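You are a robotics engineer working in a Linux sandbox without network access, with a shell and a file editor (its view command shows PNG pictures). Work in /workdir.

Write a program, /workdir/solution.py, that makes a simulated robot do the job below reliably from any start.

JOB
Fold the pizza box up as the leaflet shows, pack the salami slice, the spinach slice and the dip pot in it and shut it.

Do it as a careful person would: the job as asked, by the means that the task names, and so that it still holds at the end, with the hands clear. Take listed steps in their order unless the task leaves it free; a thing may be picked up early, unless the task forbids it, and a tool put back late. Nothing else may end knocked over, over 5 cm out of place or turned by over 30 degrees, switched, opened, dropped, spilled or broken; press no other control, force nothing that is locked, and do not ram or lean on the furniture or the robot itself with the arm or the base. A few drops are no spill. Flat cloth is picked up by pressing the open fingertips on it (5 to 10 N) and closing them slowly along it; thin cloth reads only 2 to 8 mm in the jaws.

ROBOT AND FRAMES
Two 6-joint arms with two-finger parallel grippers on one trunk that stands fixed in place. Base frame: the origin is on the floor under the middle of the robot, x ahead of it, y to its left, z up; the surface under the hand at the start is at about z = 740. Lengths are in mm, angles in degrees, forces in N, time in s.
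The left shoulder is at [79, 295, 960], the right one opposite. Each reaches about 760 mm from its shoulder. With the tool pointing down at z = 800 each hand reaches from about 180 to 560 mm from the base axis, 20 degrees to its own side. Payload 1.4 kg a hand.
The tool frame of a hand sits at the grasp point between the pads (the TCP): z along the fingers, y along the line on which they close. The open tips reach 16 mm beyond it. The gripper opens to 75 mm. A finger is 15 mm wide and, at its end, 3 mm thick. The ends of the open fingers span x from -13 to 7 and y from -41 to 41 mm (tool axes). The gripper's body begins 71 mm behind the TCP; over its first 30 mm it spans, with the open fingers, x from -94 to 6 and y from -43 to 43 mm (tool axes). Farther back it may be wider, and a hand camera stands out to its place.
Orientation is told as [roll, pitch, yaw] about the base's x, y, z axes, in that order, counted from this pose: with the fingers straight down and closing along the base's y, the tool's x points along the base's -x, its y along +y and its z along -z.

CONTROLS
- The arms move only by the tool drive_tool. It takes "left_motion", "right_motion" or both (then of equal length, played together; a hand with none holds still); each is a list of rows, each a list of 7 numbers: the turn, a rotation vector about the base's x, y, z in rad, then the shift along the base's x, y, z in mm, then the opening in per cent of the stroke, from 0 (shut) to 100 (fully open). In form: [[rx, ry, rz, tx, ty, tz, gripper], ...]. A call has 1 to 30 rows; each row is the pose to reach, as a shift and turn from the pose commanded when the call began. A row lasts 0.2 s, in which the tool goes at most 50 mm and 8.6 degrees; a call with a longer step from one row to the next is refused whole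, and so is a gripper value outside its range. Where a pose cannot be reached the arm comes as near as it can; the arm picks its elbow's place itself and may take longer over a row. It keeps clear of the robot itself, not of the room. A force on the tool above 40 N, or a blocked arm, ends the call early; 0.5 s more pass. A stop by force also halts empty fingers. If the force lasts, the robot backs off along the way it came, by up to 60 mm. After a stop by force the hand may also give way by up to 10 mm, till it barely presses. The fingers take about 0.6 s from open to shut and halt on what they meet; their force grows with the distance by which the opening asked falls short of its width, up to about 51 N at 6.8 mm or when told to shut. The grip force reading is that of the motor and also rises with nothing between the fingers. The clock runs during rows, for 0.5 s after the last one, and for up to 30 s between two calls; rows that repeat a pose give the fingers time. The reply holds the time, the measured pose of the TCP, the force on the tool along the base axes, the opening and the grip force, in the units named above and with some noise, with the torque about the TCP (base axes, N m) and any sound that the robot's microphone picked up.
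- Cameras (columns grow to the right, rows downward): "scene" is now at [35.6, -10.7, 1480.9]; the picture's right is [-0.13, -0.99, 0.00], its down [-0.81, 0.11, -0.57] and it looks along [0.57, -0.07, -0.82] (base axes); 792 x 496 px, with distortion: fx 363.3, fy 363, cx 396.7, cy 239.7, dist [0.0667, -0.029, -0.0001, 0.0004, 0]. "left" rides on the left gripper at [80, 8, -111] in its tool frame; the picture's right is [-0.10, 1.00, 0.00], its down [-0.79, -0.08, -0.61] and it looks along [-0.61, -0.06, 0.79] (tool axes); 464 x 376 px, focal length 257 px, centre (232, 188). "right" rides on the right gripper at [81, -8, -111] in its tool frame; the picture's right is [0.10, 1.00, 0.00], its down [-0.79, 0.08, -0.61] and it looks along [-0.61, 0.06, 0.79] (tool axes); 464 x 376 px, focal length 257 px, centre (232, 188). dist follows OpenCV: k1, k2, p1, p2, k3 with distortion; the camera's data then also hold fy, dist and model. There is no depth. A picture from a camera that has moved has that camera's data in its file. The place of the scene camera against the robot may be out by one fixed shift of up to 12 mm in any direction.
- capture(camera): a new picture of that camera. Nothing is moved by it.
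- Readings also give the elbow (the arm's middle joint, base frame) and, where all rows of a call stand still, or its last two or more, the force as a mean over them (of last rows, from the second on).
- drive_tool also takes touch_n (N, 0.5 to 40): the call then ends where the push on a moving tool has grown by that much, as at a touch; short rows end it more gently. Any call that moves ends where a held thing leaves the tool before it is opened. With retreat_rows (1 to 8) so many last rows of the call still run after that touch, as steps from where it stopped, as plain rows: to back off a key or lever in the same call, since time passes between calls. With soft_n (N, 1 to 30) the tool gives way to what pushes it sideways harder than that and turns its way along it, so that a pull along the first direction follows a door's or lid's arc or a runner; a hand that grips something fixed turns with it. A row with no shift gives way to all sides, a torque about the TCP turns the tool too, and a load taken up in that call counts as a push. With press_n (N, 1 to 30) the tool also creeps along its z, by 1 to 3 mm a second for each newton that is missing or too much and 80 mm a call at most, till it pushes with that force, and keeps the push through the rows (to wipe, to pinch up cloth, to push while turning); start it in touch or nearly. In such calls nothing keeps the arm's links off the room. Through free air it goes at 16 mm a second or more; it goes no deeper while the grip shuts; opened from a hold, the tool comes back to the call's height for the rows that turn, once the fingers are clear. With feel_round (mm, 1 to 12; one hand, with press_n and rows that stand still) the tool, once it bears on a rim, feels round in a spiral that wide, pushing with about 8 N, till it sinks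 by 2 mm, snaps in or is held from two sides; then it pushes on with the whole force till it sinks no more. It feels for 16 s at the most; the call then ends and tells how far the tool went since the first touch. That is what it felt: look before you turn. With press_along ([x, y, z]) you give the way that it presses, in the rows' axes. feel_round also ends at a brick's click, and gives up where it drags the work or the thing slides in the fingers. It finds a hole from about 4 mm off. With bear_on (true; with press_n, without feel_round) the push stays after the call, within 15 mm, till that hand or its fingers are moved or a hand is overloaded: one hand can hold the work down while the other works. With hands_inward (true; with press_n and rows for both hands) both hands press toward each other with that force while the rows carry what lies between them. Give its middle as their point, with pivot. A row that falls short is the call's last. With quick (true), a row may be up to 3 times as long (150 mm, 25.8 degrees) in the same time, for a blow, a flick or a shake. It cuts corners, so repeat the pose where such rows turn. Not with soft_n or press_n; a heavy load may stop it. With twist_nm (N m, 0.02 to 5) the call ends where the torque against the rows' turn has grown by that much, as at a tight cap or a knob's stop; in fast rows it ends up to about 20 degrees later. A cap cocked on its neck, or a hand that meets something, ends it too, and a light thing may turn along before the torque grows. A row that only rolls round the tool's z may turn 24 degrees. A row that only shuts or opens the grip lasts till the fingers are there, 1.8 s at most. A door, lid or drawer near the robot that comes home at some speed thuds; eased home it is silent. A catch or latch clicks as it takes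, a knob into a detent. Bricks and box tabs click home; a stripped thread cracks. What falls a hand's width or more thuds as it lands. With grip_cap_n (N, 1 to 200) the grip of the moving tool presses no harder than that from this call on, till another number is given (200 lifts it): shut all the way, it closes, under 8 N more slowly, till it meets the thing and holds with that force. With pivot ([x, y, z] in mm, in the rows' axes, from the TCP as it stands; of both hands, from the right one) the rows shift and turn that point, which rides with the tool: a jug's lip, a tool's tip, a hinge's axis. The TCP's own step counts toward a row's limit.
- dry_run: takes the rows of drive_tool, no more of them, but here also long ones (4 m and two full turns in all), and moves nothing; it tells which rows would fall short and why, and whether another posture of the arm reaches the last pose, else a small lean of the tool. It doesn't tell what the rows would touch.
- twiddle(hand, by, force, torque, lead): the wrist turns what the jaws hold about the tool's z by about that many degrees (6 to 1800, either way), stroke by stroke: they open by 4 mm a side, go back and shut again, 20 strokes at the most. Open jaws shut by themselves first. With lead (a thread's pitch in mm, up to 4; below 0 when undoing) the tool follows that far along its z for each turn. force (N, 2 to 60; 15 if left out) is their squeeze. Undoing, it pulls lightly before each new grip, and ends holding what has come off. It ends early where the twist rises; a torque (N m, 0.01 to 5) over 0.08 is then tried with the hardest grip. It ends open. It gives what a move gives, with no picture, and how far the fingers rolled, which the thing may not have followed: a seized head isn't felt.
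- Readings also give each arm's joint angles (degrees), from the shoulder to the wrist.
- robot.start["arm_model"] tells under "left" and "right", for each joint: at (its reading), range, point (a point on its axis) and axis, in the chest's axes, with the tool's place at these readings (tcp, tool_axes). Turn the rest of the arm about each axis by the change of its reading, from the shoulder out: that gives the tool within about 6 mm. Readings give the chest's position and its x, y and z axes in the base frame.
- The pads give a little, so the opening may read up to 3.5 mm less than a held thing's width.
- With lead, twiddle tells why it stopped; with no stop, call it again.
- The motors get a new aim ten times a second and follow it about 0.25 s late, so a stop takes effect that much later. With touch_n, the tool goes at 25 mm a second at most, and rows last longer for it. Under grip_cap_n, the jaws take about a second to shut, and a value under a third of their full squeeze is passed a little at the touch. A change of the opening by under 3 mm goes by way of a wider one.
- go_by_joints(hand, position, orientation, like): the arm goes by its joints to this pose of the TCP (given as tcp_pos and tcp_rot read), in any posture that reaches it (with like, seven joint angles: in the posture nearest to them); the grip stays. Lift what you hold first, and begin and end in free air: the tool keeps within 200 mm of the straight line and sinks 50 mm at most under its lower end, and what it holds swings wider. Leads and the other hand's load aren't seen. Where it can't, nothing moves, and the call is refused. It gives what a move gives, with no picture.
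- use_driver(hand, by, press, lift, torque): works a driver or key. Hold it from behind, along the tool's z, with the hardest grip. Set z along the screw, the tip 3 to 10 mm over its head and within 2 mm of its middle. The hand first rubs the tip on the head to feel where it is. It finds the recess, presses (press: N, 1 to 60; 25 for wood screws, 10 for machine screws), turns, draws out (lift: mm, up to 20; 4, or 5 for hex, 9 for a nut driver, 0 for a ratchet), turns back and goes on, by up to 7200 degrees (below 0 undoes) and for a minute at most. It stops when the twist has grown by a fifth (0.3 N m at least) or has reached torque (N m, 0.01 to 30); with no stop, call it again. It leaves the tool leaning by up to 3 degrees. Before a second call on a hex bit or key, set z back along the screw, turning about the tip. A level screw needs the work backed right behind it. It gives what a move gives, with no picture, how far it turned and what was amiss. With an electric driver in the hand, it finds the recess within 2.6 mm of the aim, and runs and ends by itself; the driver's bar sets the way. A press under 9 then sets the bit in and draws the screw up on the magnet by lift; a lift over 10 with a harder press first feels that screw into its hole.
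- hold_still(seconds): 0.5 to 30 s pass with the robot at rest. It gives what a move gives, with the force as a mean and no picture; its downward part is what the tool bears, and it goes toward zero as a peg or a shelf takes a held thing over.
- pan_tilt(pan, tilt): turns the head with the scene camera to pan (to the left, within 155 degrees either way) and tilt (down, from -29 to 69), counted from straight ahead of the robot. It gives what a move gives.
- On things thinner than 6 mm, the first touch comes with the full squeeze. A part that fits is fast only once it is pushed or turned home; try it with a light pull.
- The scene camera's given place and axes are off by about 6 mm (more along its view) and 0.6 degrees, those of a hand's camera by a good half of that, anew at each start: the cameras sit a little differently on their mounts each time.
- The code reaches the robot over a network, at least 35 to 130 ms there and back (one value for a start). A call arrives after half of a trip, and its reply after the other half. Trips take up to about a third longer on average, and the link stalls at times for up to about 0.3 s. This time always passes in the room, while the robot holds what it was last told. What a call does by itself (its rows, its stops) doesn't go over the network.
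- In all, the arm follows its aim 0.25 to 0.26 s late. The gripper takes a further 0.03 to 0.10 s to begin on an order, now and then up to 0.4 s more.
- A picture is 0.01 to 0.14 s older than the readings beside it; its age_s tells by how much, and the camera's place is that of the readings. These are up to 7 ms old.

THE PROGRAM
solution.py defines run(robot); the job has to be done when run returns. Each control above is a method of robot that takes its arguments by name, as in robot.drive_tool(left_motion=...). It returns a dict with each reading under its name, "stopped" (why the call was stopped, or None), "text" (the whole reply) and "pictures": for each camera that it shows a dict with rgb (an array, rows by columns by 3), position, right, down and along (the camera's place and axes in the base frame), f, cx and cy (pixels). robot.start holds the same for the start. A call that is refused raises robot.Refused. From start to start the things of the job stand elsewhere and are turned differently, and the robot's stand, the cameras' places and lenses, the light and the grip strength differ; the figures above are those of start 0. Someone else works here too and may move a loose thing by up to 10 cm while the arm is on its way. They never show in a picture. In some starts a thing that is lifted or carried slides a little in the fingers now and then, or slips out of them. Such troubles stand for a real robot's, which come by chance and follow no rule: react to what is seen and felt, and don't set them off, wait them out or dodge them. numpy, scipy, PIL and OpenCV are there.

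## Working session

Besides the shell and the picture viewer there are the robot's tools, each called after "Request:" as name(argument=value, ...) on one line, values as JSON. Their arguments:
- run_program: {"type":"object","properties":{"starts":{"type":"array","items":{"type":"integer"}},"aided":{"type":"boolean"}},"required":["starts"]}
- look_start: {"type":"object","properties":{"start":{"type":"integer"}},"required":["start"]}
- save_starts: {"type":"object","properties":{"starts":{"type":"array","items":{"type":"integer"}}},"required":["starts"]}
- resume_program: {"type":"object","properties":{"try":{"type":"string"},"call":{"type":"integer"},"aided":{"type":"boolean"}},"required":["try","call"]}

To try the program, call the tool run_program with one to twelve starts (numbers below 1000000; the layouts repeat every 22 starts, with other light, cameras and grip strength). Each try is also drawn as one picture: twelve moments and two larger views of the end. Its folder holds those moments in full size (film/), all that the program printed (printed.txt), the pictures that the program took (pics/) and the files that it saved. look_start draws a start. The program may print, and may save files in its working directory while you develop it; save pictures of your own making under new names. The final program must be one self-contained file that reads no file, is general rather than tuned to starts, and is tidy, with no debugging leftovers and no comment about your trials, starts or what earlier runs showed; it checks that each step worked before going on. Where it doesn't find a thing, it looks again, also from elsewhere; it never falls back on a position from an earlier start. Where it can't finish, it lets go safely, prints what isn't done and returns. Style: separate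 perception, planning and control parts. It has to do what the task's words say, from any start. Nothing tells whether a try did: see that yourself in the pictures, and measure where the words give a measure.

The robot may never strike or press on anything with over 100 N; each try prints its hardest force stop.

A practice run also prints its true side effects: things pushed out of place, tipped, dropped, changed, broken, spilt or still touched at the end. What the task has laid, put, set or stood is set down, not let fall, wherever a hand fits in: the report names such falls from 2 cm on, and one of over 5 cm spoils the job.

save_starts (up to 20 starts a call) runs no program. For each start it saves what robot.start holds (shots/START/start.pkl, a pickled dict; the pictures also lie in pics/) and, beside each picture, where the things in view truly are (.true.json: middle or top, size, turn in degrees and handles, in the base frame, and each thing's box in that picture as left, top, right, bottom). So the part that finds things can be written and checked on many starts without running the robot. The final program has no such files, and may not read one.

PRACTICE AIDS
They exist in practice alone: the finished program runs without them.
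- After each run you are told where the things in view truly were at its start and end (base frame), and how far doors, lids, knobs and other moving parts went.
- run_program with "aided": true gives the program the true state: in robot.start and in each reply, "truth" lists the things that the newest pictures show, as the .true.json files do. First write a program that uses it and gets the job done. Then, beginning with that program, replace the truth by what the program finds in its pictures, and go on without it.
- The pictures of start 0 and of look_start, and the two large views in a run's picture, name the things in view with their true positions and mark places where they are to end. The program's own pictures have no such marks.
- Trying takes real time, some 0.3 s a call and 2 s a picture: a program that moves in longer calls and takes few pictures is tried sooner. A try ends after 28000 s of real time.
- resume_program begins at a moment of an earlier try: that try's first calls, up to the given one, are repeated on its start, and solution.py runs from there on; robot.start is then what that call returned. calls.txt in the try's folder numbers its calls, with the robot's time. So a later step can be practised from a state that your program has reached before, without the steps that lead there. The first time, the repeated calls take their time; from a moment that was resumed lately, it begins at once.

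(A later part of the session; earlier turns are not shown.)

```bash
        self.upright = Flap("back wall", facing, tilt, 0).upright
        behind = self.key(0, 0, 222, -7, -42)
        self.come = [behind.idle(60), behind]
        self.lift = sweep(self.key, [(0, 0, 215, -2, -42, 0, 0), (0, 0, 187, -1, -42, 0, 2), (0, 12, 186, 1, -42, 0, 2),
                                     (0, 30, 168, 3, -42, 0, 0), (0, 45, 150, 3, -48, 0, 0), (0, 62, 130, 3, -52, 0, 0),
                                     (0, 62, 9, 3, -52, 1, 0)])
        self.push = sweep(self.key, [(0, 62, 9, 3, -52, 4), (25, 50, 9, 3, -52, 6), (55, 45, 7, 3, -52, 6), (84, 42, 3, 3, -35, 6)])
        self.leave = sweep(self.key, [(84, 42, 3, 3, -35, 3), (35, 40, 5, 3, -52, 0)])
        self.leave += [self.leave[-1].moved(by) for by in ([0, 30, -15], [0, 90, 0], [0, 130, 90])]

    def key(self, wall, lid, along, off, lean, push=0.0, forward=0.0):
        """The fingertips `along` the lid from its crease and `off` its middle plane."""
        outward = backward(wall + lid - 90)
        return Key(lid_crease(wall) + along * backward(wall + lid) + off * outward, turn(X, lean) @ self.upright, 0,
                   -push * outward - forward * Y)

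    def outline(self):
        return [*self.come, *self.lift[11::4], *self.push[3::4], self.leave[-1]]


class Shut:
    """The fingers' slanted edges push the back wall upright, then roll over its top so that the hand lowers the lid."""

    def __init__(self, tilt):
        self.tilt = tilt
        near = self.key(34, 42, 0, 0, 6)
        self.come = [near.moved([0, 80, 80]), near.moved([0, 40, 5])]
        self.lower = [near, *sweep(self.key, [(36, 42, 0, 0), (65, 55, 4, 1), (90, 80, 7, 3), (90, 98, 7, 5), (87, 98, 0, 0)])]
        self.enter = sweep(self.key, [(87, 98, 0, 0), (87, 113, 0, 2)])
        self.home = sweep(self.key, [(87, 113, 0, 2), (87, 126, 0, 5)])
        self.leave = sweep(self.key, [(87, 126, 0, 0, 1.5), (87, 100, 0, 0, 1.5), (87, 90, 0, 0, 30)], 6)
        self.leave.append(self.leave[-1].idle(60))

    def key(self, wall, slope, forward, down, off=CARD / 2):
        axes = frame(X * sind(self.tilt) - backward(slope) * cosd(self.tilt), backward(slope - 90))
        corner = lid_crease(wall) + backward(wall) + off * backward(wall - 90)
        return Key(corner + axes @ [9, 0, 10], axes, 0, -forward * Y - down * UP)

    def outline(self):
        return [self.come[0], *self.lower[:13:4], self.enter[-1], self.leave[-1], self.home[-1]]

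    @staticmethod
    def stops():
        """Ways for the other hand to keep the box from sliding ahead."""
        return [Key(np.array([0, -103, 38.0]), turn(X, lean) @ Flap("front wall", facing, tilt, 0).upright, 0)
                for facing in (1, -1) for tilt in range(-30, 31, 10) for lean in (48, 56)]

    @staticmethod
    def tuck(stop):
        """From its stop, that hand presses the lid's flap in, follows it down, and backs off."""
        def keys(force, *places):
            return [stop.but(point=np.array([0.0, y, z]), force=force * Y) for y, z in places]

        return (keys(0, (-125, 45), (-125, 90), (-95, 90)) + keys(2, (-78, 90)),
                keys(2, (-82, 84), (-82, 77), (-82, 70), (-82, 63)), keys(0, (-100, 66), (-150, 100)))


'''+s[a:]
a=s.index('def bulk(');b=s.index('    def rate(')
s=s[:a]+'''def bulk(arm, q, aim, gap):
    """The arm's balls where it is, and where the robot's own collision check takes it to be."""
    return np.stack([arm.balls(q, gap), IDEAL_ARMS[arm.name].balls(aim, np.minimum(gap + 20, STROKE))])


class Room:
    """What the arms and the box have to keep clear of. Loose things are blocks: their underside's pose and their size."""

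    def __init__(self):
        self.leaflet = self.table_edge = None
        self.things, self.level = {}, TABLE

    def around(self, name):
        """The room as it is for a hand that picks this thing up."""
        room = copy.copy(self)
        room.things = {other: self.things[other] for other in FOODS if other in self.things and other != name}
        room.level = TABLE + BOARD[2]
        return room

    @staticmethod
    def trunk(points):
        distance = box_distance(points, *BEAM)
        for arm in ARMS.values():
            distance = np.minimum(distance, box_distance(points, arm.base - [10, 10, 70], arm.base + 10) - 45)
        return distance

    def fixtures(self, points):
        """The distance to the loose things, and to the leaflet as a wedge behind its foot."""
        if self.leaflet is None:
            return np.inf
        x, y, z = np.moveaxis(carry(invert(self.leaflet), points), -1, 0)
        faces = np.stack([z * LEAFLET_FACE[1] - y * LEAFLET_FACE[2], z - 265, np.abs(x) - 210], -1)
        distance = box_distance(faces, -np.inf, 0)
        for where, size in self.things.values():
            distance = np.minimum(distance, box_distance(carry(invert(where), points), -size / [2, 2, 1], size / [2, 2, 1]))
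        return distance

    def margin(self, arm, q, aim, gap, others=()):
        """The least of the joints' slack in degrees and half the clearance in mm, for each posture."""
        margins = np.minimum(arm.slack(aim), arm.slack(q - arm.offsets))
        some = margins > 0
        if some.any():
            both = bulk(arm, q[some], aim[some], np.broadcast_to(gap, some.shape)[some])
            clear = np.minimum(self.trunk(both).min(0), self.fixtures(both[0]) - 6) - arm.radii
            clear[:, 6:] = np.minimum(clear[:, 6:], (both[0, ..., 2] - self.level - arm.radii)[:, 6:] * 2)
            clear = np.minimum(clear.min(-1), clearance(both, arm.radii, others).min(0) - 3)
            margins[some] = np.minimum(margins[some], clear / 2)
        return margins

    def margins(self, hand, keys, places, others=()):
        """The margin at each key, for each of the frames in which the keys may be given."""
        return self.margin(ARMS[hand], *postures(ARMS[hand], keys, places), others)

'''+s[b:]
a=s.index('    def space(');b=s.index('    def route(')
s=s[:a]+'''    def space(self, cloud, needs, places):
        """How far, at each place, the box's points keep from what is about, and `needs` lie on the table."""
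        points = carry(places, cloud)
        free = np.minimum(self.fixtures(points), self.trunk(points))
        free = np.minimum(free, carry(invert(self.table_edge), points)[..., 1] + 110)
        return np.minimum(free.min(-1), carry(invert(self.table_edge) @ places, needs)[..., 1].min(-1))

'''+s[b:]
a=s.index('PARKED = np')
s=s[:a]+'''PARKED = np.array([0, -20, 100, 70, 90, 0.0])
AMPLE, GOOD, ENOUGH = 10.0, 4.0, 1.5
BEARING = np.array([(-60, -70, 0), (60, -70, 0), (-60, 70, 0), (60, 70, 0), (0, 250, 0.0)])


@dataclass
class Option:
    """One way to do a step: the hand, its move, some keys that outline it, and how unwelcome it is."""
    hand: str
    move: object
    keys: list
    cost: float = 0.0
    holds: tuple = ()
    margin: float = -np.inf

    def score(self, margin=None):
        margin = self.margin if margin is None else margin
        return np.clip(margin, -10, AMPLE) - self.cost - 10 * (margin < GOOD) - 20 * (margin < ENOUGH)


@dataclass
class Task:
    """All ways to do a step. Each help is a choice of keys for the other hand, with the part of the move's
    outline during which it is there. The box takes up `cloud`, and `needs` have to lie on the table."""
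    options: list
    cloud: np.ndarray
    helps: list = ()
    needs: np.ndarray = field(default_factory=BEARING.copy)


def cloud_of(*boxes):
    return np.unique((np.vstack([box.cloud() for box in boxes]) / 2).round() * 2, axis=0)


def standing(*boxes):
    """Points on those parts of the box that stand up from the table, in the box frame."""
    points = cloud_of(*boxes)
    return points[points[:, 2] > 12]


def hand_room(hand, keys, points, first=6):
    """How far the hand, from its ball number `first` on, keeps from points at each key."""
    shape = ARMS[hand].shape[first:]
    middles = np.array([carry(key.tip(), shape[:, :3] + key.gap * shape[:, 4:] * Y) for key in keys])
    return clearance(middles, shape[:, 3], obstacles_of(points))


def clear_of(points, keys):
    return [key for key, room in zip(keys, hand_room("left", keys, points, 0)) if room > 12]


def floor_holds(force, rows, *boxes):
    """Ways for shut fingertips to press on the box's floor, clear of its walls."""
    return clear_of(standing(*boxes), [
        Key(spot, pointing(heading, tilt, roll), 0, -force * UP) for spot in grid((-50, 0, 50), rows, [CARD])
        for heading in range(0, 360, 45) for tilt in (8, 20, 32, 44) for roll in (-90, -45, 0, 45, 90, 180)])


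def options_for(moves, walls=()):
    """Either hand's options from pairs of a move and its cost, leaving out those that touch the walls."""
    options = [Option(hand, move, move.outline(), cost) for move, cost in moves for hand in HANDS]
    return [option for option in options if not len(walls) or hand_room(option.hand, option.keys, walls).min() > 4]


def flap_task(box, name):
    stiff = name.endswith("side")
    slides = [0] if name == "inner wall" else (-50, 0, 50) if stiff else (-25, 0, 25)
    moves = [(Flap(name, facing, tilt, slide, lean), abs(tilt) * 0.4 + abs(slide) * 0.05 + (40 - lean) * 0.4)
             for facing in (1, -1) for tilt in (-16, -8, 0, 8, 16) for slide in slides for lean in (40, 30)[:2 - stiff]]
    panel = PANELS[name]
    beyond = [panel.crease + (panel.length + 3) * panel.out + slide * panel.axis for slide in slides]
    return Task(options_for(moves, standing(box.folded({name: 0}))), cloud_of(box), needs=np.vstack([BEARING, beyond]))


def ear_task(box, name, last):
    """Where no hand can turn far enough at once, a part of the fold will do for a start."""
    first = box.angles[name]
    ends = [(last, 0)] + [(end, 12 - end / 20) for end in (75, 110) if end > 2 * first + 40]
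    moves = [(Ear(name, facing, tilt, first, end), abs(tilt) * 0.2 + cost)
             for facing in (1, -1) for tilt in range(-30, 31, 10) for end, cost in ends]
    holds = floor_holds(12, (-45, 0, 45), *(box.folded({name: angle}) for angle in (0, 90, last)))
    return Task(options_for(moves), cloud_of(box), [(holds, slice(None))])


def roll_task(box):
    moves = [(Roll(facing, tilt, slide, box.angles["inner wall"]), abs(tilt) * 0.15 + abs(slide) * 0.03)
             for facing in (1, -1) for tilt in range(-20, 21, 10) for slide in (-35, 0, 35)]
    holds = floor_holds(16, (15, 40, 65), box, box.folded({"front wall": 84, "wall top": 30, "inner wall": 66}))
    axes = [pointing(heading, tilt, roll) for heading in range(0, 360, 30) for tilt in (8, 16, 24) for roll in range(-180, 180, 15)]
    presses = [Key(np.array([x, -91, 54.0]), each, 0, -25 * UP) for x in (-72, -55, 55, 72) for each in axes if abs(each[0, 0]) < 0.6]
    return Task(options_for(moves), cloud_of(box), [(holds, slice(None)), (presses, slice(-1, None))],
                np.vstack([BEARING, [(-35, -210, 0), (35, -210, 0)]]))


def raise_task(box):
    moves = [(Raise(facing, tilt), abs(tilt) * 0.2) for facing in (1, -1) for tilt in range(-30, 31, 10)]
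    stages = [box.folded({"back wall": wall, "lid": lid}) for wall, lid in ((0, 0), (0, 20), (0, 45), (84, 42))]
    return Task(options_for(moves), cloud_of(*stages), [(floor_holds(14, (-20, 0, 20), stages[-1]), slice(None))])


def shut_task(box):
    moves = [(Shut(tilt), abs(tilt) * 0.2) for tilt in range(-30, 31, 10)]
    return Task(options_for(moves), cloud_of(box), [(Shut.stops(), slice(-1))], BEARING[:4] * 1.4)


def best_hold(room, hand, keys, where, others):
    """The best of the other hand's keys, and its margin."""
    margins = np.minimum(room.margins(hand, keys, where, others), room.margins(hand, [key.idle(70) for key in keys], where))
    best = np.argmax(np.minimum(margins, AMPLE + 2) - [5 * np.hypot(*key.axes[:2, 2]) for key in keys])
    return keys[best], margins[best]


def choose(room, task, where):
    """The best option for the box as it lies, with the other hand's holds."""
    options = [replace(option, margin=room.rate(option.hand, option.keys, where[None])[0]) for option in task.options]
    options.sort(key=Option.score, reverse=True)
    best = replace(options[0], margin=-np.inf)
    for option in options[:10]:
        if option.score() > best.score() and option.margin > 0:
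            arm = ARMS[option.hand]
            for keys, part in task.helps:
                swept = obstacles_of(bulk(arm, *postures(arm, option.keys[part], where)), arm.radii)
                hold, margin = best_hold(room, other_hand(option.hand), keys, where, swept)
                option.holds, option.margin = (*option.holds, hold), min(option.margin, margin)
            best = max(best, option, key=Option.score)
    return best


def slide_path(start, goal):
    return np.array([between(start, goal, share) for share in np.linspace(0, 1, 9)])


def find_station(room, box, task, later):
    """A place for the box at which the task can be done well, and if possible the later ones too."""
    def ratings(task, places):
        return np.max([option.score(room.rate(option.hand, option.keys, places)) for option in task.options], 0)

    places = on_table(*grid(np.arange(270, 600, 20), np.arange(-260, 300, 20), np.arange(0, 360, 10)).T)
    moves = invert(box.where) @ places
    effort = np.hypot(moves[:, 0, 3], moves[:, 1, 3]) / 150 + np.abs(yaw_of(moves)) / 40
    near = np.argsort(effort)[:9000]
    space = room.space(task.cloud[::4], task.needs, places[near])
    free = np.nonzero(space > min(12, np.sort(space)[-60]))[0][:700]
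    places, scores = places[near[free]], np.minimum(space[free], 30) / 6 - effort[near[free]]
    scores += ratings(task, places)
    best = np.argsort(-scores)[:150]
    places, scores = places[best], scores[best]
    for other, weight in zip(later, (0.12, 0.05)):
        scores += weight * (ratings(other, places) - 30 * (room.space(other.cloud[::4], other.needs, places) < 8))
    found = []
    while len(found) < 12 and scores.max() > -100:
        place = places[scores.argmax()]
        way = room.space(box.cloud(), BEARING[:4] / 2, slide_path(box.where, place))
        if way.min() > min(way[0], 0) - 3:
            found.append((choose(room, task, place).margin, place))
            if found[-1][0] > GOOD + 3:
                break
        offsets = invert(place) @ places
        scores[scores.argmax()] = -np.inf
        scores -= 3 * (np.hypot(offsets[:, 0, 3], offsets[:, 1, 3]) + 2 * np.abs(yaw_of(offsets)) < 50)
    return max(found, key=lambda pair: pair[0], default=(-np.inf, None))


def plan_slide(room, box, goal, contents):
    """A hand, its hold on the box, and as much of the way to the goal as it can take the box.
    Two spread fingertips press on the floor, or the jaws pinch a wall that stands."""
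    path = slide_path(box.where, goal)
    presses = [Key(spot, pointing(heading, tilt, 0), 60, -14 * UP) for spot in grid((-45, 0, 45), (-45, 0, 45), [CARD])
               for heading in range(0, 360, 20) for tilt in (-15, 0, 15, 30)]
    keys = clear_of(np.vstack([standing(box), contents]), presses)
    high = box.cloud()[box.cloud()[:, 2] > 60]
    for side in ("left side", "right side"):
        if box.angles["front wall"] > 80:
            flaps = [Flap(side, facing, tilt, slide) for facing in (1, -1) for tilt in range(-24, 25, 12) for slide in (-40, 0, 40)]
            keys += clear_of(high, [Key(flap.origin + 30 * UP, flap.upright, 24, squeeze=STROKE) for flap in flaps])
    choices = []
    for hand in HANDS:
        margins = np.minimum(room.margins(hand, keys, path), room.margins(hand, [key.idle(70) for key in keys], path))
        margins = np.minimum.accumulate(margins)
        for key, column in zip(keys, margins.T):
            count = int((column > GOOD).sum())
            choices.append((8 * count + min(column[count - 1], AMPLE) - 8 * np.hypot(*key.axes[:2, 2]), count, hand, key))
    _, count, hand, key = max(choices, key=lambda choice: choice[0])
    return hand, key, path[:count]


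def block_points(where, size):
    return carry(where, grid(*(np.linspace(-0.5, 0.5, 7) * side for side in size[:2]), [size[2]]))


class Carry:
    """A food is gripped across its width, carried level just over the wall and set down in its place in the box."""

    SLOTS = {"dip pot": [(0, 62)], "slice": [(-42, -18), (42, -18)]}
    HEIGHT = 72.0

    def __init__(self, name, grasp, slot):
        self.grasp, self.slot = grasp, slot
        self.down = grasp.placed(slot)
        self.open = self.down.but(gap=FOODS[name][0] + 8, squeeze=0)

    def outline(self):
        return [self.open, self.open.idle(self.HEIGHT)]

    def way(self, hand, food, box):
        """From over the food to over its place, turning only about the vertical."""
        arm, ends = ARMS[hand], [self.grasp.placed(food), self.down.placed(box)]
        ends = [key.idle(TABLE + self.HEIGHT - key.point[2]) for key in ends]
        keys = []
        for tip in arm.forward(np.linspace(*(arm.joints(key.tip()) for key in ends), 14)):
            spin = tip[:3, :3] @ ends[0].axes.T
            yaw = atand(spin[1, 0] - spin[0, 1], spin[0, 0] + spin[1, 1])
            keys.append(ends[0].but(point=np.r_[tip[:2, 3], TABLE + self.HEIGHT], axes=turn(UP, yaw) @ ends[0].axes))
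        return keys


def pack_task(room, box, name, packed):
    """Grips that reach a food where it lies, each with the free places in the box at which the hand fits."""
    (where, size), round_ = room.things[name], name == "dip pot"
    slots = Carry.SLOTS[name if round_ else "slice"]
    slots = [slot for slot in slots if all(np.hypot(*(other[:2, 3] - slot)) > 42 for other in packed.values())] or slots
    ways = grid(range(0, 360, 15 if round_ else 180), range(-24, 57, 8), (0, -8, 8, -16, 16), [0] if round_ else (0, -15, 15))
    grasps = [Key(np.array([0, along, 3 + 37 * abs(sind(lean)) + 4 * abs(sind(tilt))]),
                  turn(UP, 90 + heading) @ turn(X, lean) @ pointing(0, tilt, 0), size[0], squeeze=STROKE)
              for heading, tilt, lean, along in ways]
    costs, options = np.abs(ways) @ [0, 0.08, 0.3, 0.15], []
    for hand in HANDS:
        margins = np.min([room.around(name).margins(hand, [grasp.idle(above).but(gap=STROKE) for grasp in grasps], where)
                          for above in (0, 60)], 0)
        scores = Option(hand, None, [], costs).score(margins)
        for index in np.argsort(-scores)[:4 if round_ else 12]:
            for slot, yaw in itertools.product(slots, range(0, 360, 20 if round_ else 180)):
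                move = Carry(name, grasps[index], pose(turn(UP, yaw), [*slot, CARD]))
                if margins[index] > ENOUGH and hand_room(hand, [move.open, move.open.idle(35), move.open.idle(70)], standing(box)).min() > 0:
                    options.append(Option(hand, move, move.outline(), scores.max() - scores[index]))
                    options[-1].cost = AMPLE - scores[index]
    return Task(options, cloud_of(box), needs=BEARING[:4] * 1.4)


def viewpoint(room, target, earlier, postures_now, obstacles):
    """A hand and its joint angles for a look at a point from afar, from another direction than the earlier looks."""
    ray = unit([-0.36, 0, 0.93])
    keys = [Key(target - axes @ (distance * ray + [80, 0, -127]), axes, STROKE) for distance in (290, 350)
            for heading in range(0, 360, 30) for tilt in (5, 20, 35) for roll in range(0, 360, 30)
            for axes in [pointing(heading, tilt, roll)] if (axes @ ray)[2] < -0.6]
    rays = np.array([key.axes @ ray for key in keys])
    scores = np.zeros(len(keys))
    for view in earlier:
        scores -= 30 * ramp(rays @ unit(target - view.camera[:3, 3]), cosd(45), 1)
    behind = target + rays * (TABLE - target[2] - 40) / rays[:, 2:]
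    scores -= 8 * ramp(carry(invert(room.leaflet), behind)[:, 1], -80, 0)
    choices = []
    for hand, arm in ARMS.items():
        q, aim, gaps = postures(arm, keys, np.eye(4))
        margins = room.margin(arm, q, aim, gaps, obstacles[hand])
        total = scores + 5 * np.minimum(margins, 8) - np.abs(q - postures_now[hand]).max(-1) / 20
        choices.append((total.max(), hand, q[total.argmax()]))
    return max(choices, key=lambda choice: choice[0])[1:]
'''
s=s.replace('''                    options.append(Option(hand, move, move.outline(), scores.max() - scores[index]))
                    options[-1].cost = AMPLE - scores[index]''','''                    options.append(Option(hand, move, move.outline(), AMPLE - scores[index]))''')
s=s.replace('''    def __init__(self, name, facing, tilt):
        sx, sy''','''    def __init__(self, name, facing, tilt, first, last):
        self.first, self.last = first, last
        sx, sy''')
a=s.index('    def reach(self, angle):\n        return [self.key(angle, 36)');b=s.index('def sweep(')
s=s[:a]+'''    def hover(self):
        return self.key(self.first, 36).idle(50)

    def reach(self):
        return [self.key(self.first, gap) for gap in (36, 36, 24, 12)]

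    def fold(self, first, last):
        return [self.key(angle) for angle in np.linspace(first, last, int(abs(last - first) / 7) + 2)]

    def leave(self):
        """Goes back with the ear to about its rest before opening."""
        rest = 0.66 * (self.last - 16)
        keys = [self.key(rest, gap) for gap in (8, 16, 24, 32, 32)]
        return self.fold(self.last, rest + 4) + keys + [keys[-1].idle(50)]

    def outline(self):
        return [self.hover(), *self.fold(self.first, self.last)[:-1:4], self.key(self.last), self.leave()[-1]]


'''+s[b:]
open('src/c_plan.py','w').write(s)
E
cat >> src/d_ctrl.py <<'E'

    def wait(self, seconds):
        self.reply = self.robot.hold_still(seconds=seconds)
        self.heard += self.reply["text"]

    def snap(self, hand):
        picture = self.robot.capture(camera=hand)["pictures"][hand]
        return View(picture, hand, {each: self.read_joints(each) for each in HANDS}, {each: self.gap(each) for each in HANDS})


class Hands(Driver):
    """Moves about the box: free travel, holding it with one hand while the other works, and looking at it."""

    def __init__(self, robot, tracker, room):
        super().__init__(robot)
        self.tracker, self.room, self.holding = tracker, room, {}

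    def obstacles(self, hand):
        other, box = other_hand(hand), self.tracker.box
        arm = bulk(ARMS[other], self.joints(other), self.aim(other), self.gap(other))
        return np.vstack([obstacles_of(arm, ARMS[other].radii), obstacles_of(carry(box.where, standing(box)), 4)])

    def travel(self, hand, goal, gap):
        arm, self.trim[hand] = ARMS[hand], np.zeros(6)
        way = self.room.route(arm, self.joints(hand), np.asarray(goal, float), gap, self.obstacles(hand))
        self.follow({hand: [(arm.aim(q), gap) for q in [*way, way[-1], way[-1]]]}, grip_cap_n=FULL_GRIP)

    def park(self, *hands):
        for hand in hands:
            if np.abs(self.joints(hand) - PARKED).max() > 8:
                self.travel(hand, PARKED, self.opening[hand])

    def go(self, hand, key):
        self.travel(hand, ARMS[hand].joints(self.tracker.box.where @ key.tip()), key.gap)

    def do(self, hand, keys, speed=30.0, **options):
        """Plays keys given in the box frame, while a holding hand takes up their sideways push."""
        keys = [key.placed(self.tracker.box.where) for key in keys]
        ways = {other: [hold.but(force=hold.force - 0.8 * key.force * [1, 1, 0]) for key in keys]
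                for other, hold in self.holding.items()}
        self.play({**ways, hand: keys}, np.eye(4), speed, **options)

    def approach(self, hand, hover, near=None):
        """Goes over the work, makes sure by a close look that the box is still there, and comes to rest near it."""
        self.go(hand, hover)
        if not self.tracker.refine(self.snap(hand)):
            raise Trouble("the box is not where it was")
        if near:
            self.do(hand, [near.idle(hover.tip()[2, 3] - near.tip()[2, 3] - 15), near], 20)
            self.settle(hand, near, self.tracker.box.where)

    def hold(self, hand, key):
        self.approach(hand, key.idle(70))
        self.do(hand, [key.idle(10), *key.touchdown()], 15)
        self.holding = {hand: key.placed(self.tracker.box.where)}

    def let_go(self):
        holding, self.holding = self.holding, {}
        for hand, key in holding.items():
            self.play({hand: [key.idle(), key.idle(8), key.idle(70)]}, np.eye(4), 20)

    def withdraw(self):
        """Frees the hands from whatever they were at: they ease off, open a little and back out along the fingers."""
        for hand in sorted(HANDS, key=lambda hand: hand in self.holding):
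            tip, self.trim[hand] = self.tip(hand), np.zeros(6)
            gap = 0 if self.gap(hand) < 1 else min(self.gap(hand) + 30, STROKE)
            keys = [Key(carry(tip, -back * UP), tip[:3, :3], gap) for back in (3, 6, 9, 12, 30, 50, 70, 90)]
            keys = list(itertools.takewhile(lambda key: self.room.margins(hand, [key], np.eye(4))[0] > -2, keys))
            if tip[2, 3] < TABLE + 100 and keys:
                with contextlib.suppress(Trouble):
                    self.play({hand: keys}, np.eye(4))
        self.holding = {}

    def looks(self, target, count):
        """Yields a growing list of views of a point, each from another side."""
        views = []
        for _ in range(count):
            hand, q = viewpoint(self.room, target, views, {each: self.joints(each) for each in HANDS},
                                {each: self.obstacles(each) for each in HANDS})
            self.park(other_hand(hand))
            self.travel(hand, q, STROKE)
            views.append(self.tracker.prepare(self.snap(hand)))
            yield views

    def measure(self, *creases):
        """Finds where the box now lies and how far these creases are folded."""
        box = self.tracker.box
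        target = carry(box.where, box.cloud(creases or ["floor"]).mean(0) * [0.7, 0.8, 0.7])
        if not any(len(views) > 1 and self.tracker.follow(views[-3:], creases) for views in self.looks(target, 6)):
            raise Trouble("the box cannot be made out")
E
python3 - <<'E'
s=open('/workdir/src/d_ctrl.py').read()
s=s.replace('class Trouble(','FULL_GRIP = 200\n\n\nclass Trouble(',1).replace("self.robot, self.reply = robot, robot.start","self.robot, self.reply, self.heard = robot, robot.start, \"\"")
s=s.replace('''        for hand, (goal, opening) in rows[-1].items():''','''        self.heard += self.reply["text"]
        for hand, (goal, opening) in rows[-1].items():''')
s=s.replace('''    def balls(self, hand):
        return ARMS[hand].balls(self.joints(hand), self.gap(hand))

''','')
open('/workdir/src/d_ctrl.py','w').write(s)
E
cat > src/e_job.py <<'E'


# =====================================================================================
# The job
# =====================================================================================

@dataclass
class Step:
    """A step of the job: how it is planned and done, the rest angles that it should leave, and the least that will do."""
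    title: str
    plan: object
    act: object
    leaves: dict
    least: float = 0.0
    attempts: int = 6


class Job:
    SURVEY = {"left": [(40, -5, 90, 83, 90, 0), (28, 14, 76, 82, 97, -90), (42, 14, 76, 82, 97, 85), (48, 28, 52, 80, 90, 0)],
              "right": [(55, 12, 75, 82, 90, 0), (48, 25, 48, 80, 90, 0), (42, 32, 53, 82, 85, -70), (20, 22, 64, 80, 90, 0)]}

    def __init__(self, robot):
        self.tracker, self.room = Tracker(), Room()
        self.hands = Hands(robot, self.tracker, self.room)
        self.packed, self.latched = {}, False
        self.steps = [
            *(self.flap_step(f"{side} side", 152, 85, 79) for side in HANDS),
            self.flap_step("inner wall", 0, 18, 13),
            *(self.ear_step(f"{side} front ear", 144, 78) for side in HANDS),
            Step("roll the front wall", roll_task, self.roll_front, {"front wall": 89, "wall top": 85, "inner wall": 94}, 80, 4),
            *(self.ear_step(f"{side} back ear", 148, 82) for side in HANDS),
            self.flap_step("lid flap", 108, 58, 48),
            *(self.flap_step(f"{side} lid wing", 160, 88, 83) for side in HANDS),
            Step("raise the lid", raise_task, self.raise_lid, {"back wall": 38, "lid": 34}, 27),
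        ]

    @property
    def box(self):
        return self.tracker.box

    def flap_step(self, name, last, rest, least):
        return Step(f"fold the {name}", lambda box: flap_task(box, name),
                    lambda option: self.fold_flap(option, name, last), {name: rest}, least, 16)

    def ear_step(self, name, last, least):
        return Step(f"fold the {name}", lambda box: ear_task(box, name, last + 6 * (box.angles[name] > 70)),
                    self.fold_ear, {name: least + 5}, least)

    def run(self):
        unfinished = "find the things on the table"
        try:
            self.survey()
            while self.steps:
                unfinished = self.steps[0].title
                self.fold(self.steps[0])
                self.steps.pop(0)
            while len(self.packed) < len(FOODS):
                name = min(set(FOODS) - set(self.packed), key=lambda name: self.room.things[name][0][0, 3])
                unfinished = f"pack the {name}"
                self.persist(6, lambda: self.pack(name))
            unfinished = "shut the lid"
            self.fold(Step(unfinished, shut_task, self.shut_lid, {"back wall": 87, "lid": 93}, 80, 5))
            print("The box is folded, packed and shut.")
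        except Trouble as trouble:
            print(f"Not done: {unfinished}, and what comes after it ({trouble}).")
            self.hands.withdraw()
        with contextlib.suppress(Trouble):
            self.hands.park(*HANDS)

    def persist(self, attempts, attempt):
        """Repeats an attempt till it reports success, freeing the hands after each mishap."""
        reason = "it did not hold"
        for _ in range(attempts):
            try:
                if attempt():
                    return
            except Trouble as trouble:
                reason = trouble
                self.hands.withdraw()
        raise Trouble(reason)

    # ----- looking round

    def survey(self):
        """Finds the box and what stands about it, and learns the errors of the arms from these views."""
        views = []
        for swing in (0, -14, 12):
            for hand in HANDS:
                self.hands.park(other_hand(hand))
                for q in self.SURVEY[hand]:
                    self.hands.travel(hand, np.add(q, [swing, 0, 0, 0, 0, 0]), STROKE)
                    views.append(self.hands.snap(hand))
                if hand not in self.tracker.mounts:
                    self.tracker.find_mount(views[-4:])
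            if len(self.tracker.find(views[-8:])) >= 5:
                edge, leaflet, board = find_fixtures([self.tracker.prepare(view) for view in views], self.box)
                if leaflet is not None and board is not None:
                    break
        else:
            raise Trouble("the box, the leaflet or the board was not found")
        self.room.table_edge, self.room.things["board"] = edge, (board, BOARD)
        self.room.leaflet = self.tracker.leaflet = leaflet
        for name in FOODS:
            self.note_food(name, find_food(views, name, board, 200, self.support))
        for name in FOODS:
            self.locate(name)

    def support(self, where):
        """How high above the table a thing lies at a place."""
        for frame_, size in ((self.box.where, np.array([183, 193, CARD])), self.room.things["board"]):
            if (np.abs((invert(frame_) @ where)[:2, 3]) < size[:2] / 2).all():
                return size[2]
        return 0.0

    def note_food(self, name, where):
        if where is not None:
            self.room.things.pop(name, None)
            self.packed.pop(name, None)
            inside = invert(self.box.where) @ where
            if np.abs(inside[:2, 3]).max() < 80:
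                self.packed[name] = inside
            else:
                self.room.things[name] = (where, FOODS[name])
        return where is not None

    def locate(self, name):
        """Looks for a food where it was last seen, then about the box and the board."""
        board = self.room.things["board"]
        last = self.box.where @ self.packed[name] if name in self.packed else self.room.things.get(name, board)[0]
        for around in (last, self.box.where, board[0]):
            for views in self.hands.looks(around[:3, 3], 3):
                if self.note_food(name, find_food(views, name, around, 200, self.support)):
                    return
        raise Trouble(f"the {name} was not found")

    # ----- bringing the box within reach

    def arrange(self, task, later=()):
        """The best option for a task, after sliding the box to a better place if need be."""
        for _ in range(4):
            option = choose(self.room, task, self.box.where)
            fits = self.room.space(task.cloud, task.needs, self.box.where) > 2
            if fits and option.margin >= GOOD:
                return option
            margin, goal = find_station(self.room, self.box, task, [plan() for plan in later])
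            if fits and option.margin > max(ENOUGH, margin - 2):
                return option
            if margin < ENOUGH:
                break
            self.slide_box(goal)
        raise Trouble("the work cannot be reached")

    def slide_box(self, goal):
        hands, start = self.hands, self.box.where
        contents = np.reshape([block_points(where, FOODS[name]) for name, where in self.packed.items()], (-1, 3))
        hand, key, path = plan_slide(self.room, self.box, goal, contents)
        if len(path) < 2:
            raise Trouble("the box cannot be moved")
        hands.park(other_hand(hand))
        loose = key.but(squeeze=0)
        hands.approach(hand, loose.idle(70), loose.idle(0 if key.squeeze else 8))
        hands.do(hand, [key.but(gap=12, squeeze=0), key, key, key] if key.squeeze else key.touchdown())
        keys = [key.placed(invert(start) @ place) for place in path]
        drag = -0.3 * key.force[2] * unit(keys[-1].point - key.point + 1e-6 * X)
        end = keys[-1].but(squeeze=0)
        hands.do(hand, [*(each.but(force=each.force + drag) for each in keys), end, end.idle(), end.idle(4), end.idle(70)], 15)
        self.tracker.expect(replace(self.box, where=path[-1]))
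        hands.measure()

    # ----- folding

    def fold(self, step):
        """Does a step, and does it again till its creases are seen to rest where they should."""
        def later_task(count):
            box = self.box
            for each in self.steps[:count]:
                box = box.folded(each.leaves)
            return lambda: self.steps[count].plan(box)

        def attempt():
            try:
                option = self.arrange(step.plan(self.box), [later_task(count) for count in range(1, min(3, len(self.steps)))])
                self.hands.park(option.hand if option.holds else other_hand(option.hand))
                step.act(option)
                self.tracker.expect(self.box.folded(step.leaves))
            except Trouble as trouble:
                print(f"Trying to {step.title}: {trouble}.")
                self.hands.withdraw()
            self.hands.measure(*step.leaves)
            return all(self.box.angles[name] >= step.least for name in list(step.leaves)[:1])

        self.persist(step.attempts, attempt)

    def fold_flap(self, option, name, last):
        """Crimps a panel that lies low; strokes one that stands high enough over, as it springs back by a good third."""
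        hands, hand, flap, rest = self.hands, option.hand, option.move, self.box.angles[name]
        low = rest < 27
        hands.approach(hand, flap.hover(), (flap.straddle() if low else flap.reach(rest)).idle(8))
        for keys, grip in flap.crimp() if low else flap.stroke(rest, last + 7 * (rest > 72)):
            hands.do(hand, keys, grip_cap_n=grip)
        if keys[-1].gap < 30:
            hands.wait(2 + 6 * (rest > 72))
        hands.do(hand, flap.release(keys))

    def fold_ear(self, option):
        hands, hand, ear = self.hands, option.hand, option.move
        hands.hold(other_hand(hand), option.holds[0])
        hands.approach(hand, ear.hover(), ear.reach()[0].idle(26))
        hands.do(hand, ear.reach(), 15)
        hands.grip(hand, 0)
        if hands.gap(hand) < 1:
            raise Trouble("the ear is not in the jaws")
        hands.do(hand, ear.fold(ear.first, ear.last))
        hands.wait(8)
        hands.do(hand, ear.leave(), 15)
        hands.park(hand)
        hands.let_go()

    def roll_front(self, option):
        """Rolls the double wall; the other hand first holds the box, then presses the tabs into their slots."""
        hands, hand, roll = self.hands, option.hand, option.move
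        helper, (hold, press) = other_hand(hand), option.holds
        hands.hold(helper, hold)
        hands.approach(hand, *roll.come)
        hands.heard = ""
        for keys in (roll.up, roll.over, roll.pinch, roll.seat):
            hands.do(hand, keys, 12)
        hands.let_go()
        hands.go(helper, press.idle(40))
        hands.do(helper, [press.idle(8)], 10)
        hands.settle(helper, press.idle(8), self.box.where)
        for force in (0, 4, 8, 14, 18, 22, 25, 28):
            if hands.heard.count("click") < 2:
                hands.do(helper, [press.but(force=-force * UP)], 8)
                hands.wait(0.5 + force / 10)
        hands.do(helper, [press.idle(), press.idle(40)], 15)
        hands.park(helper)
        hands.do(hand, roll.leave, 12)

    def raise_lid(self, option):
        hands, hand, move = self.hands, option.hand, option.move
        hands.hold(other_hand(hand), option.holds[0])
        hands.approach(hand, *move.come)
        for keys in (move.lift, move.push, move.leave):
            hands.do(hand, keys, 15)
        hands.let_go()

    def shut_lid(self, option):
        hands, hand, move = self.hands, option.hand, option.move
        helper, stop = other_hand(hand), option.holds[0]
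        tuck, follow, back_off = move.tuck(stop)
        hands.approach(helper, stop.moved([0, -20, 60]), stop.moved(-12 * Y))
        hands.do(helper, [stop], 10)
        hands.holding = {helper: stop.placed(self.box.where)}
        hands.go(hand, move.come[0])
        hands.do(hand, move.come, 15)
        hands.settle(hand, move.come[1], self.box.where)
        hands.do(hand, move.lower, 15)
        hands.holding = {}
        hands.do(helper, tuck, 10)
        hands.play({hand: move.enter, helper: follow}, self.box.where)
        hands.do(helper, back_off, 10)
        hands.do(hand, move.home, 15)
        hands.wait(20)
        hands.do(hand, move.leave, 15)
        self.tracker.expect(self.box.folded({"lid flap": 88}))

    # ----- packing

    def pack(self, name):
        """Puts a food into the box; true once it is seen to lie there."""
        hands, everywhere = self.hands, np.eye(4)
        hands.measure()
        self.locate(name)
        if name in self.packed:
            return True
        task = pack_task(self.room, self.box, name, self.packed)
        if not task.options:
            raise Trouble(f"the {name} cannot be reached")
        option = self.arrange(task, [lambda: shut_task(self.box)])
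        hand, move, where = option.hand, option.move, self.room.things[name][0]
        wide = move.grasp.but(gap=STROKE, squeeze=0)
        hands.park(other_hand(hand))
        hands.travel(hand, ARMS[hand].joints(where @ wide.idle(60).tip()), STROKE)
        seen = find_food([self.tracker.prepare(hands.snap(hand))], name, where, 16, self.support)
        if seen is None or max(apart(seen, where)) > 14:
            raise Trouble(f"the {name} is not where it was")
        hands.play({hand: [wide.idle(30)]}, seen)
        hands.settle(hand, wide.idle(30), seen)
        hands.play({hand: [wide, wide]}, seen, 8)
        hands.grip(hand, 0, grip_cap_n=14)
        if abs(hands.gap(hand) - move.grasp.gap) > 12:
            raise Trouble(f"the {name} is not in the jaws")
        hands.play({hand: move.way(hand, seen, self.box.where)}, everywhere, 15)
        hands.settle(hand, move.down.idle(Carry.HEIGHT - move.down.point[2]), self.box.where)
        hands.do(hand, [move.down.idle(8), move.down.idle(2), move.down.idle(-1)], 10)
        hands.do(hand, [*[move.open] * 4, move.open.idle(Carry.HEIGHT)], 12)
        self.note_food(name, self.box.where @ move.slot)
        hands.measure()
        self.locate(name)
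        return name in self.packed


def run(robot):
    Job(robot).run()
E
cat > dev/q.py <<'E'
from lib import *
ims=[]
for i in map(int,sys.argv[1:]):
    t=Tracker();t.__dict__.update(pickle.load(open(f'/tmp/tr{i}.pkl','rb')));t.calibrate_arms();V=[t.prepare(v) for v in load(rundir(50,i))];T=V[-1].T;b=T['dark wooden board'];o=[];t0=time.time()
    for n in FOODS:
        W=find_food(V,n,on_table(*b['centre'][:2],b['yaw']),200,lambda w:10);o.append(W is not None and xyw(invert(on_table(*T[n]['centre'][:2],T[n]['yaw']))@W))
    print(i,*o,round(time.time()-t0))
print(T['salami slice'],T['dip pot'],b)
E
cd dev; (python3 q.py 0 2 4 6 8 10 & python3 q.py 1 3 5 7 9 | head -5; wait)
```

```text
1 [ -9.3  -6.8 -87. ] [ -7.5  -9.8 -80.2] [ -4.4   1.7 -10. ] 19
3 [  7.8   2.6 -87.8] [ 5.3  3.1 91. ] [  0.8  -3.5 -10. ] 20
5 [ -4.9   7.2 -87.8] False [  1.7   0.6 -10. ] 20
7 [11.9 -3.5 89. ] [  0.2  -2.2 -86.6] [  6.5   2.2 -10. ] 17
9 [-15.8   3.8  92.2] [-8.   4.4 91. ] [ -3.1  -0.7 -10. ] 18
0 [ -4.6 -11.7 -93.4] [-3.5 -5.2 91. ] [  1.8   1.1 -10. ] 21
2 [ -6.8  -7.1 -90.2] [ -5.6  -7.8 -84.2] [  0.3  -2.1 -10. ] 20
4 [-0.4  5.2 89.8] [-7.1  4.9 91. ] [ -1.4  -0.5 -10. ] 19
6 [ -6.6   7.7 -88.6] [ -3.4  -5.1 -90.6] [ -1.8   0.6 -10. ] 17
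8 [  6.6   5.4 -90.2] [  5.9   6.4 -90.6] [  0.2  -1.2 -10. ] 17
10 [-22.4 -13.5 -90.2] [ -5.8  -5.7 -87.4] [  0.9   0.5 -10. ] 15
{'name': 'salami slice', 'centre': [501.0, -143.0, 760.0], 'size': [112.0, 50.0, 20.0], 'yaw': -49.0, 'tilt': 0, 'foot_top_z': [750.0, 770.0]} {'name': 'dip pot', 'centre': [638.0, -30.0, 762.0], 'size': [51.0, 51.0, 24.0], 'yaw': -42.0, 'tilt': 0, 'foot_top_z': [750.0, 774.0]} {'name': 'dark wooden board', 'centre': [569.0, -90.0, 745.0], 'size': [140.0, 250.0, 10.0], 'yaw': -52.0, 'tilt': 0, 'foot_top_z': [740.0, 750.0]}
```

```bash
cd /workdir; ls; ls src dev; wc -l src/*.py dev/*.py; cat dev/mk; cat dev/lg
```

```text
dev
pics
runs
shots
solution.py
src
start0
dev:
D50.pkl
D51.pkl
J.pkl
c_plan_old.txt
cal0.py
col0.py
e1.py
e2.py
e3.py
e4.py
e5.py
e6.py
e7.py
e8.py
fit0.py
k0.py
k1.py
k2.py
lg
lib.py
mk
mock.py
mont.py
old
q.py
s1.py
s2.py
s3.py
s4.py
s5.py
s6.py
s7.py
tap.py
util.py
x0.py
x1.py
x2.py
x3.py
x4.py
x5.py
x6.py

src:
a_geom.py
b_see.py
c_plan.py
d_ctrl.py
e_job.py
   336 src/a_geom.py
   377 src/b_see.py
   665 src/c_plan.py
   186 src/d_ctrl.py
   305 src/e_job.py
    23 dev/cal0.py
    36 dev/col0.py
    24 dev/e1.py
    18 dev/e2.py
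    15 dev/e3.py
    15 dev/e4.py
    32 dev/e5.py
    11 dev/e6.py
    27 dev/e7.py
     9 dev/e8.py
    52 dev/fit0.py
    99 dev/k0.py
    39 dev/k1.py
    58 dev/k2.py
    35 dev/lib.py
    27 dev/mock.py
    19 dev/mont.py
     8 dev/q.py
    10 dev/s1.py
    16 dev/s2.py
    27 dev/s3.py
    20 dev/s4.py
    22 dev/s5.py
    22 dev/s6.py
     6 dev/s7.py
    40 dev/tap.py
    22 dev/util.py
    64 dev/x0.py
     6 dev/x1.py
    47 dev/x2.py
    21 dev/x3.py
    46 dev/x4.py
    13 dev/x5.py
    13 dev/x6.py
  2811 total
#!/bin/bash
cd /workdir; cat src/a_geom.py src/b_see.py src/c_plan.py src/d_ctrl.py dev/tap.py $(for f in "$@"; do echo dev/$f.py; done) > solution.py
#!/usr/bin/env python3
import sys,glob
R=sorted(glob.glob('/workdir/runs/*'))[-1] if len(sys.argv)<2 or sys.argv[1]=='-' else glob.glob(f'/workdir/runs/{int(sys.argv[1]):03d}_*')[0]
print(R);print(open(R+'/log.txt').read())
```

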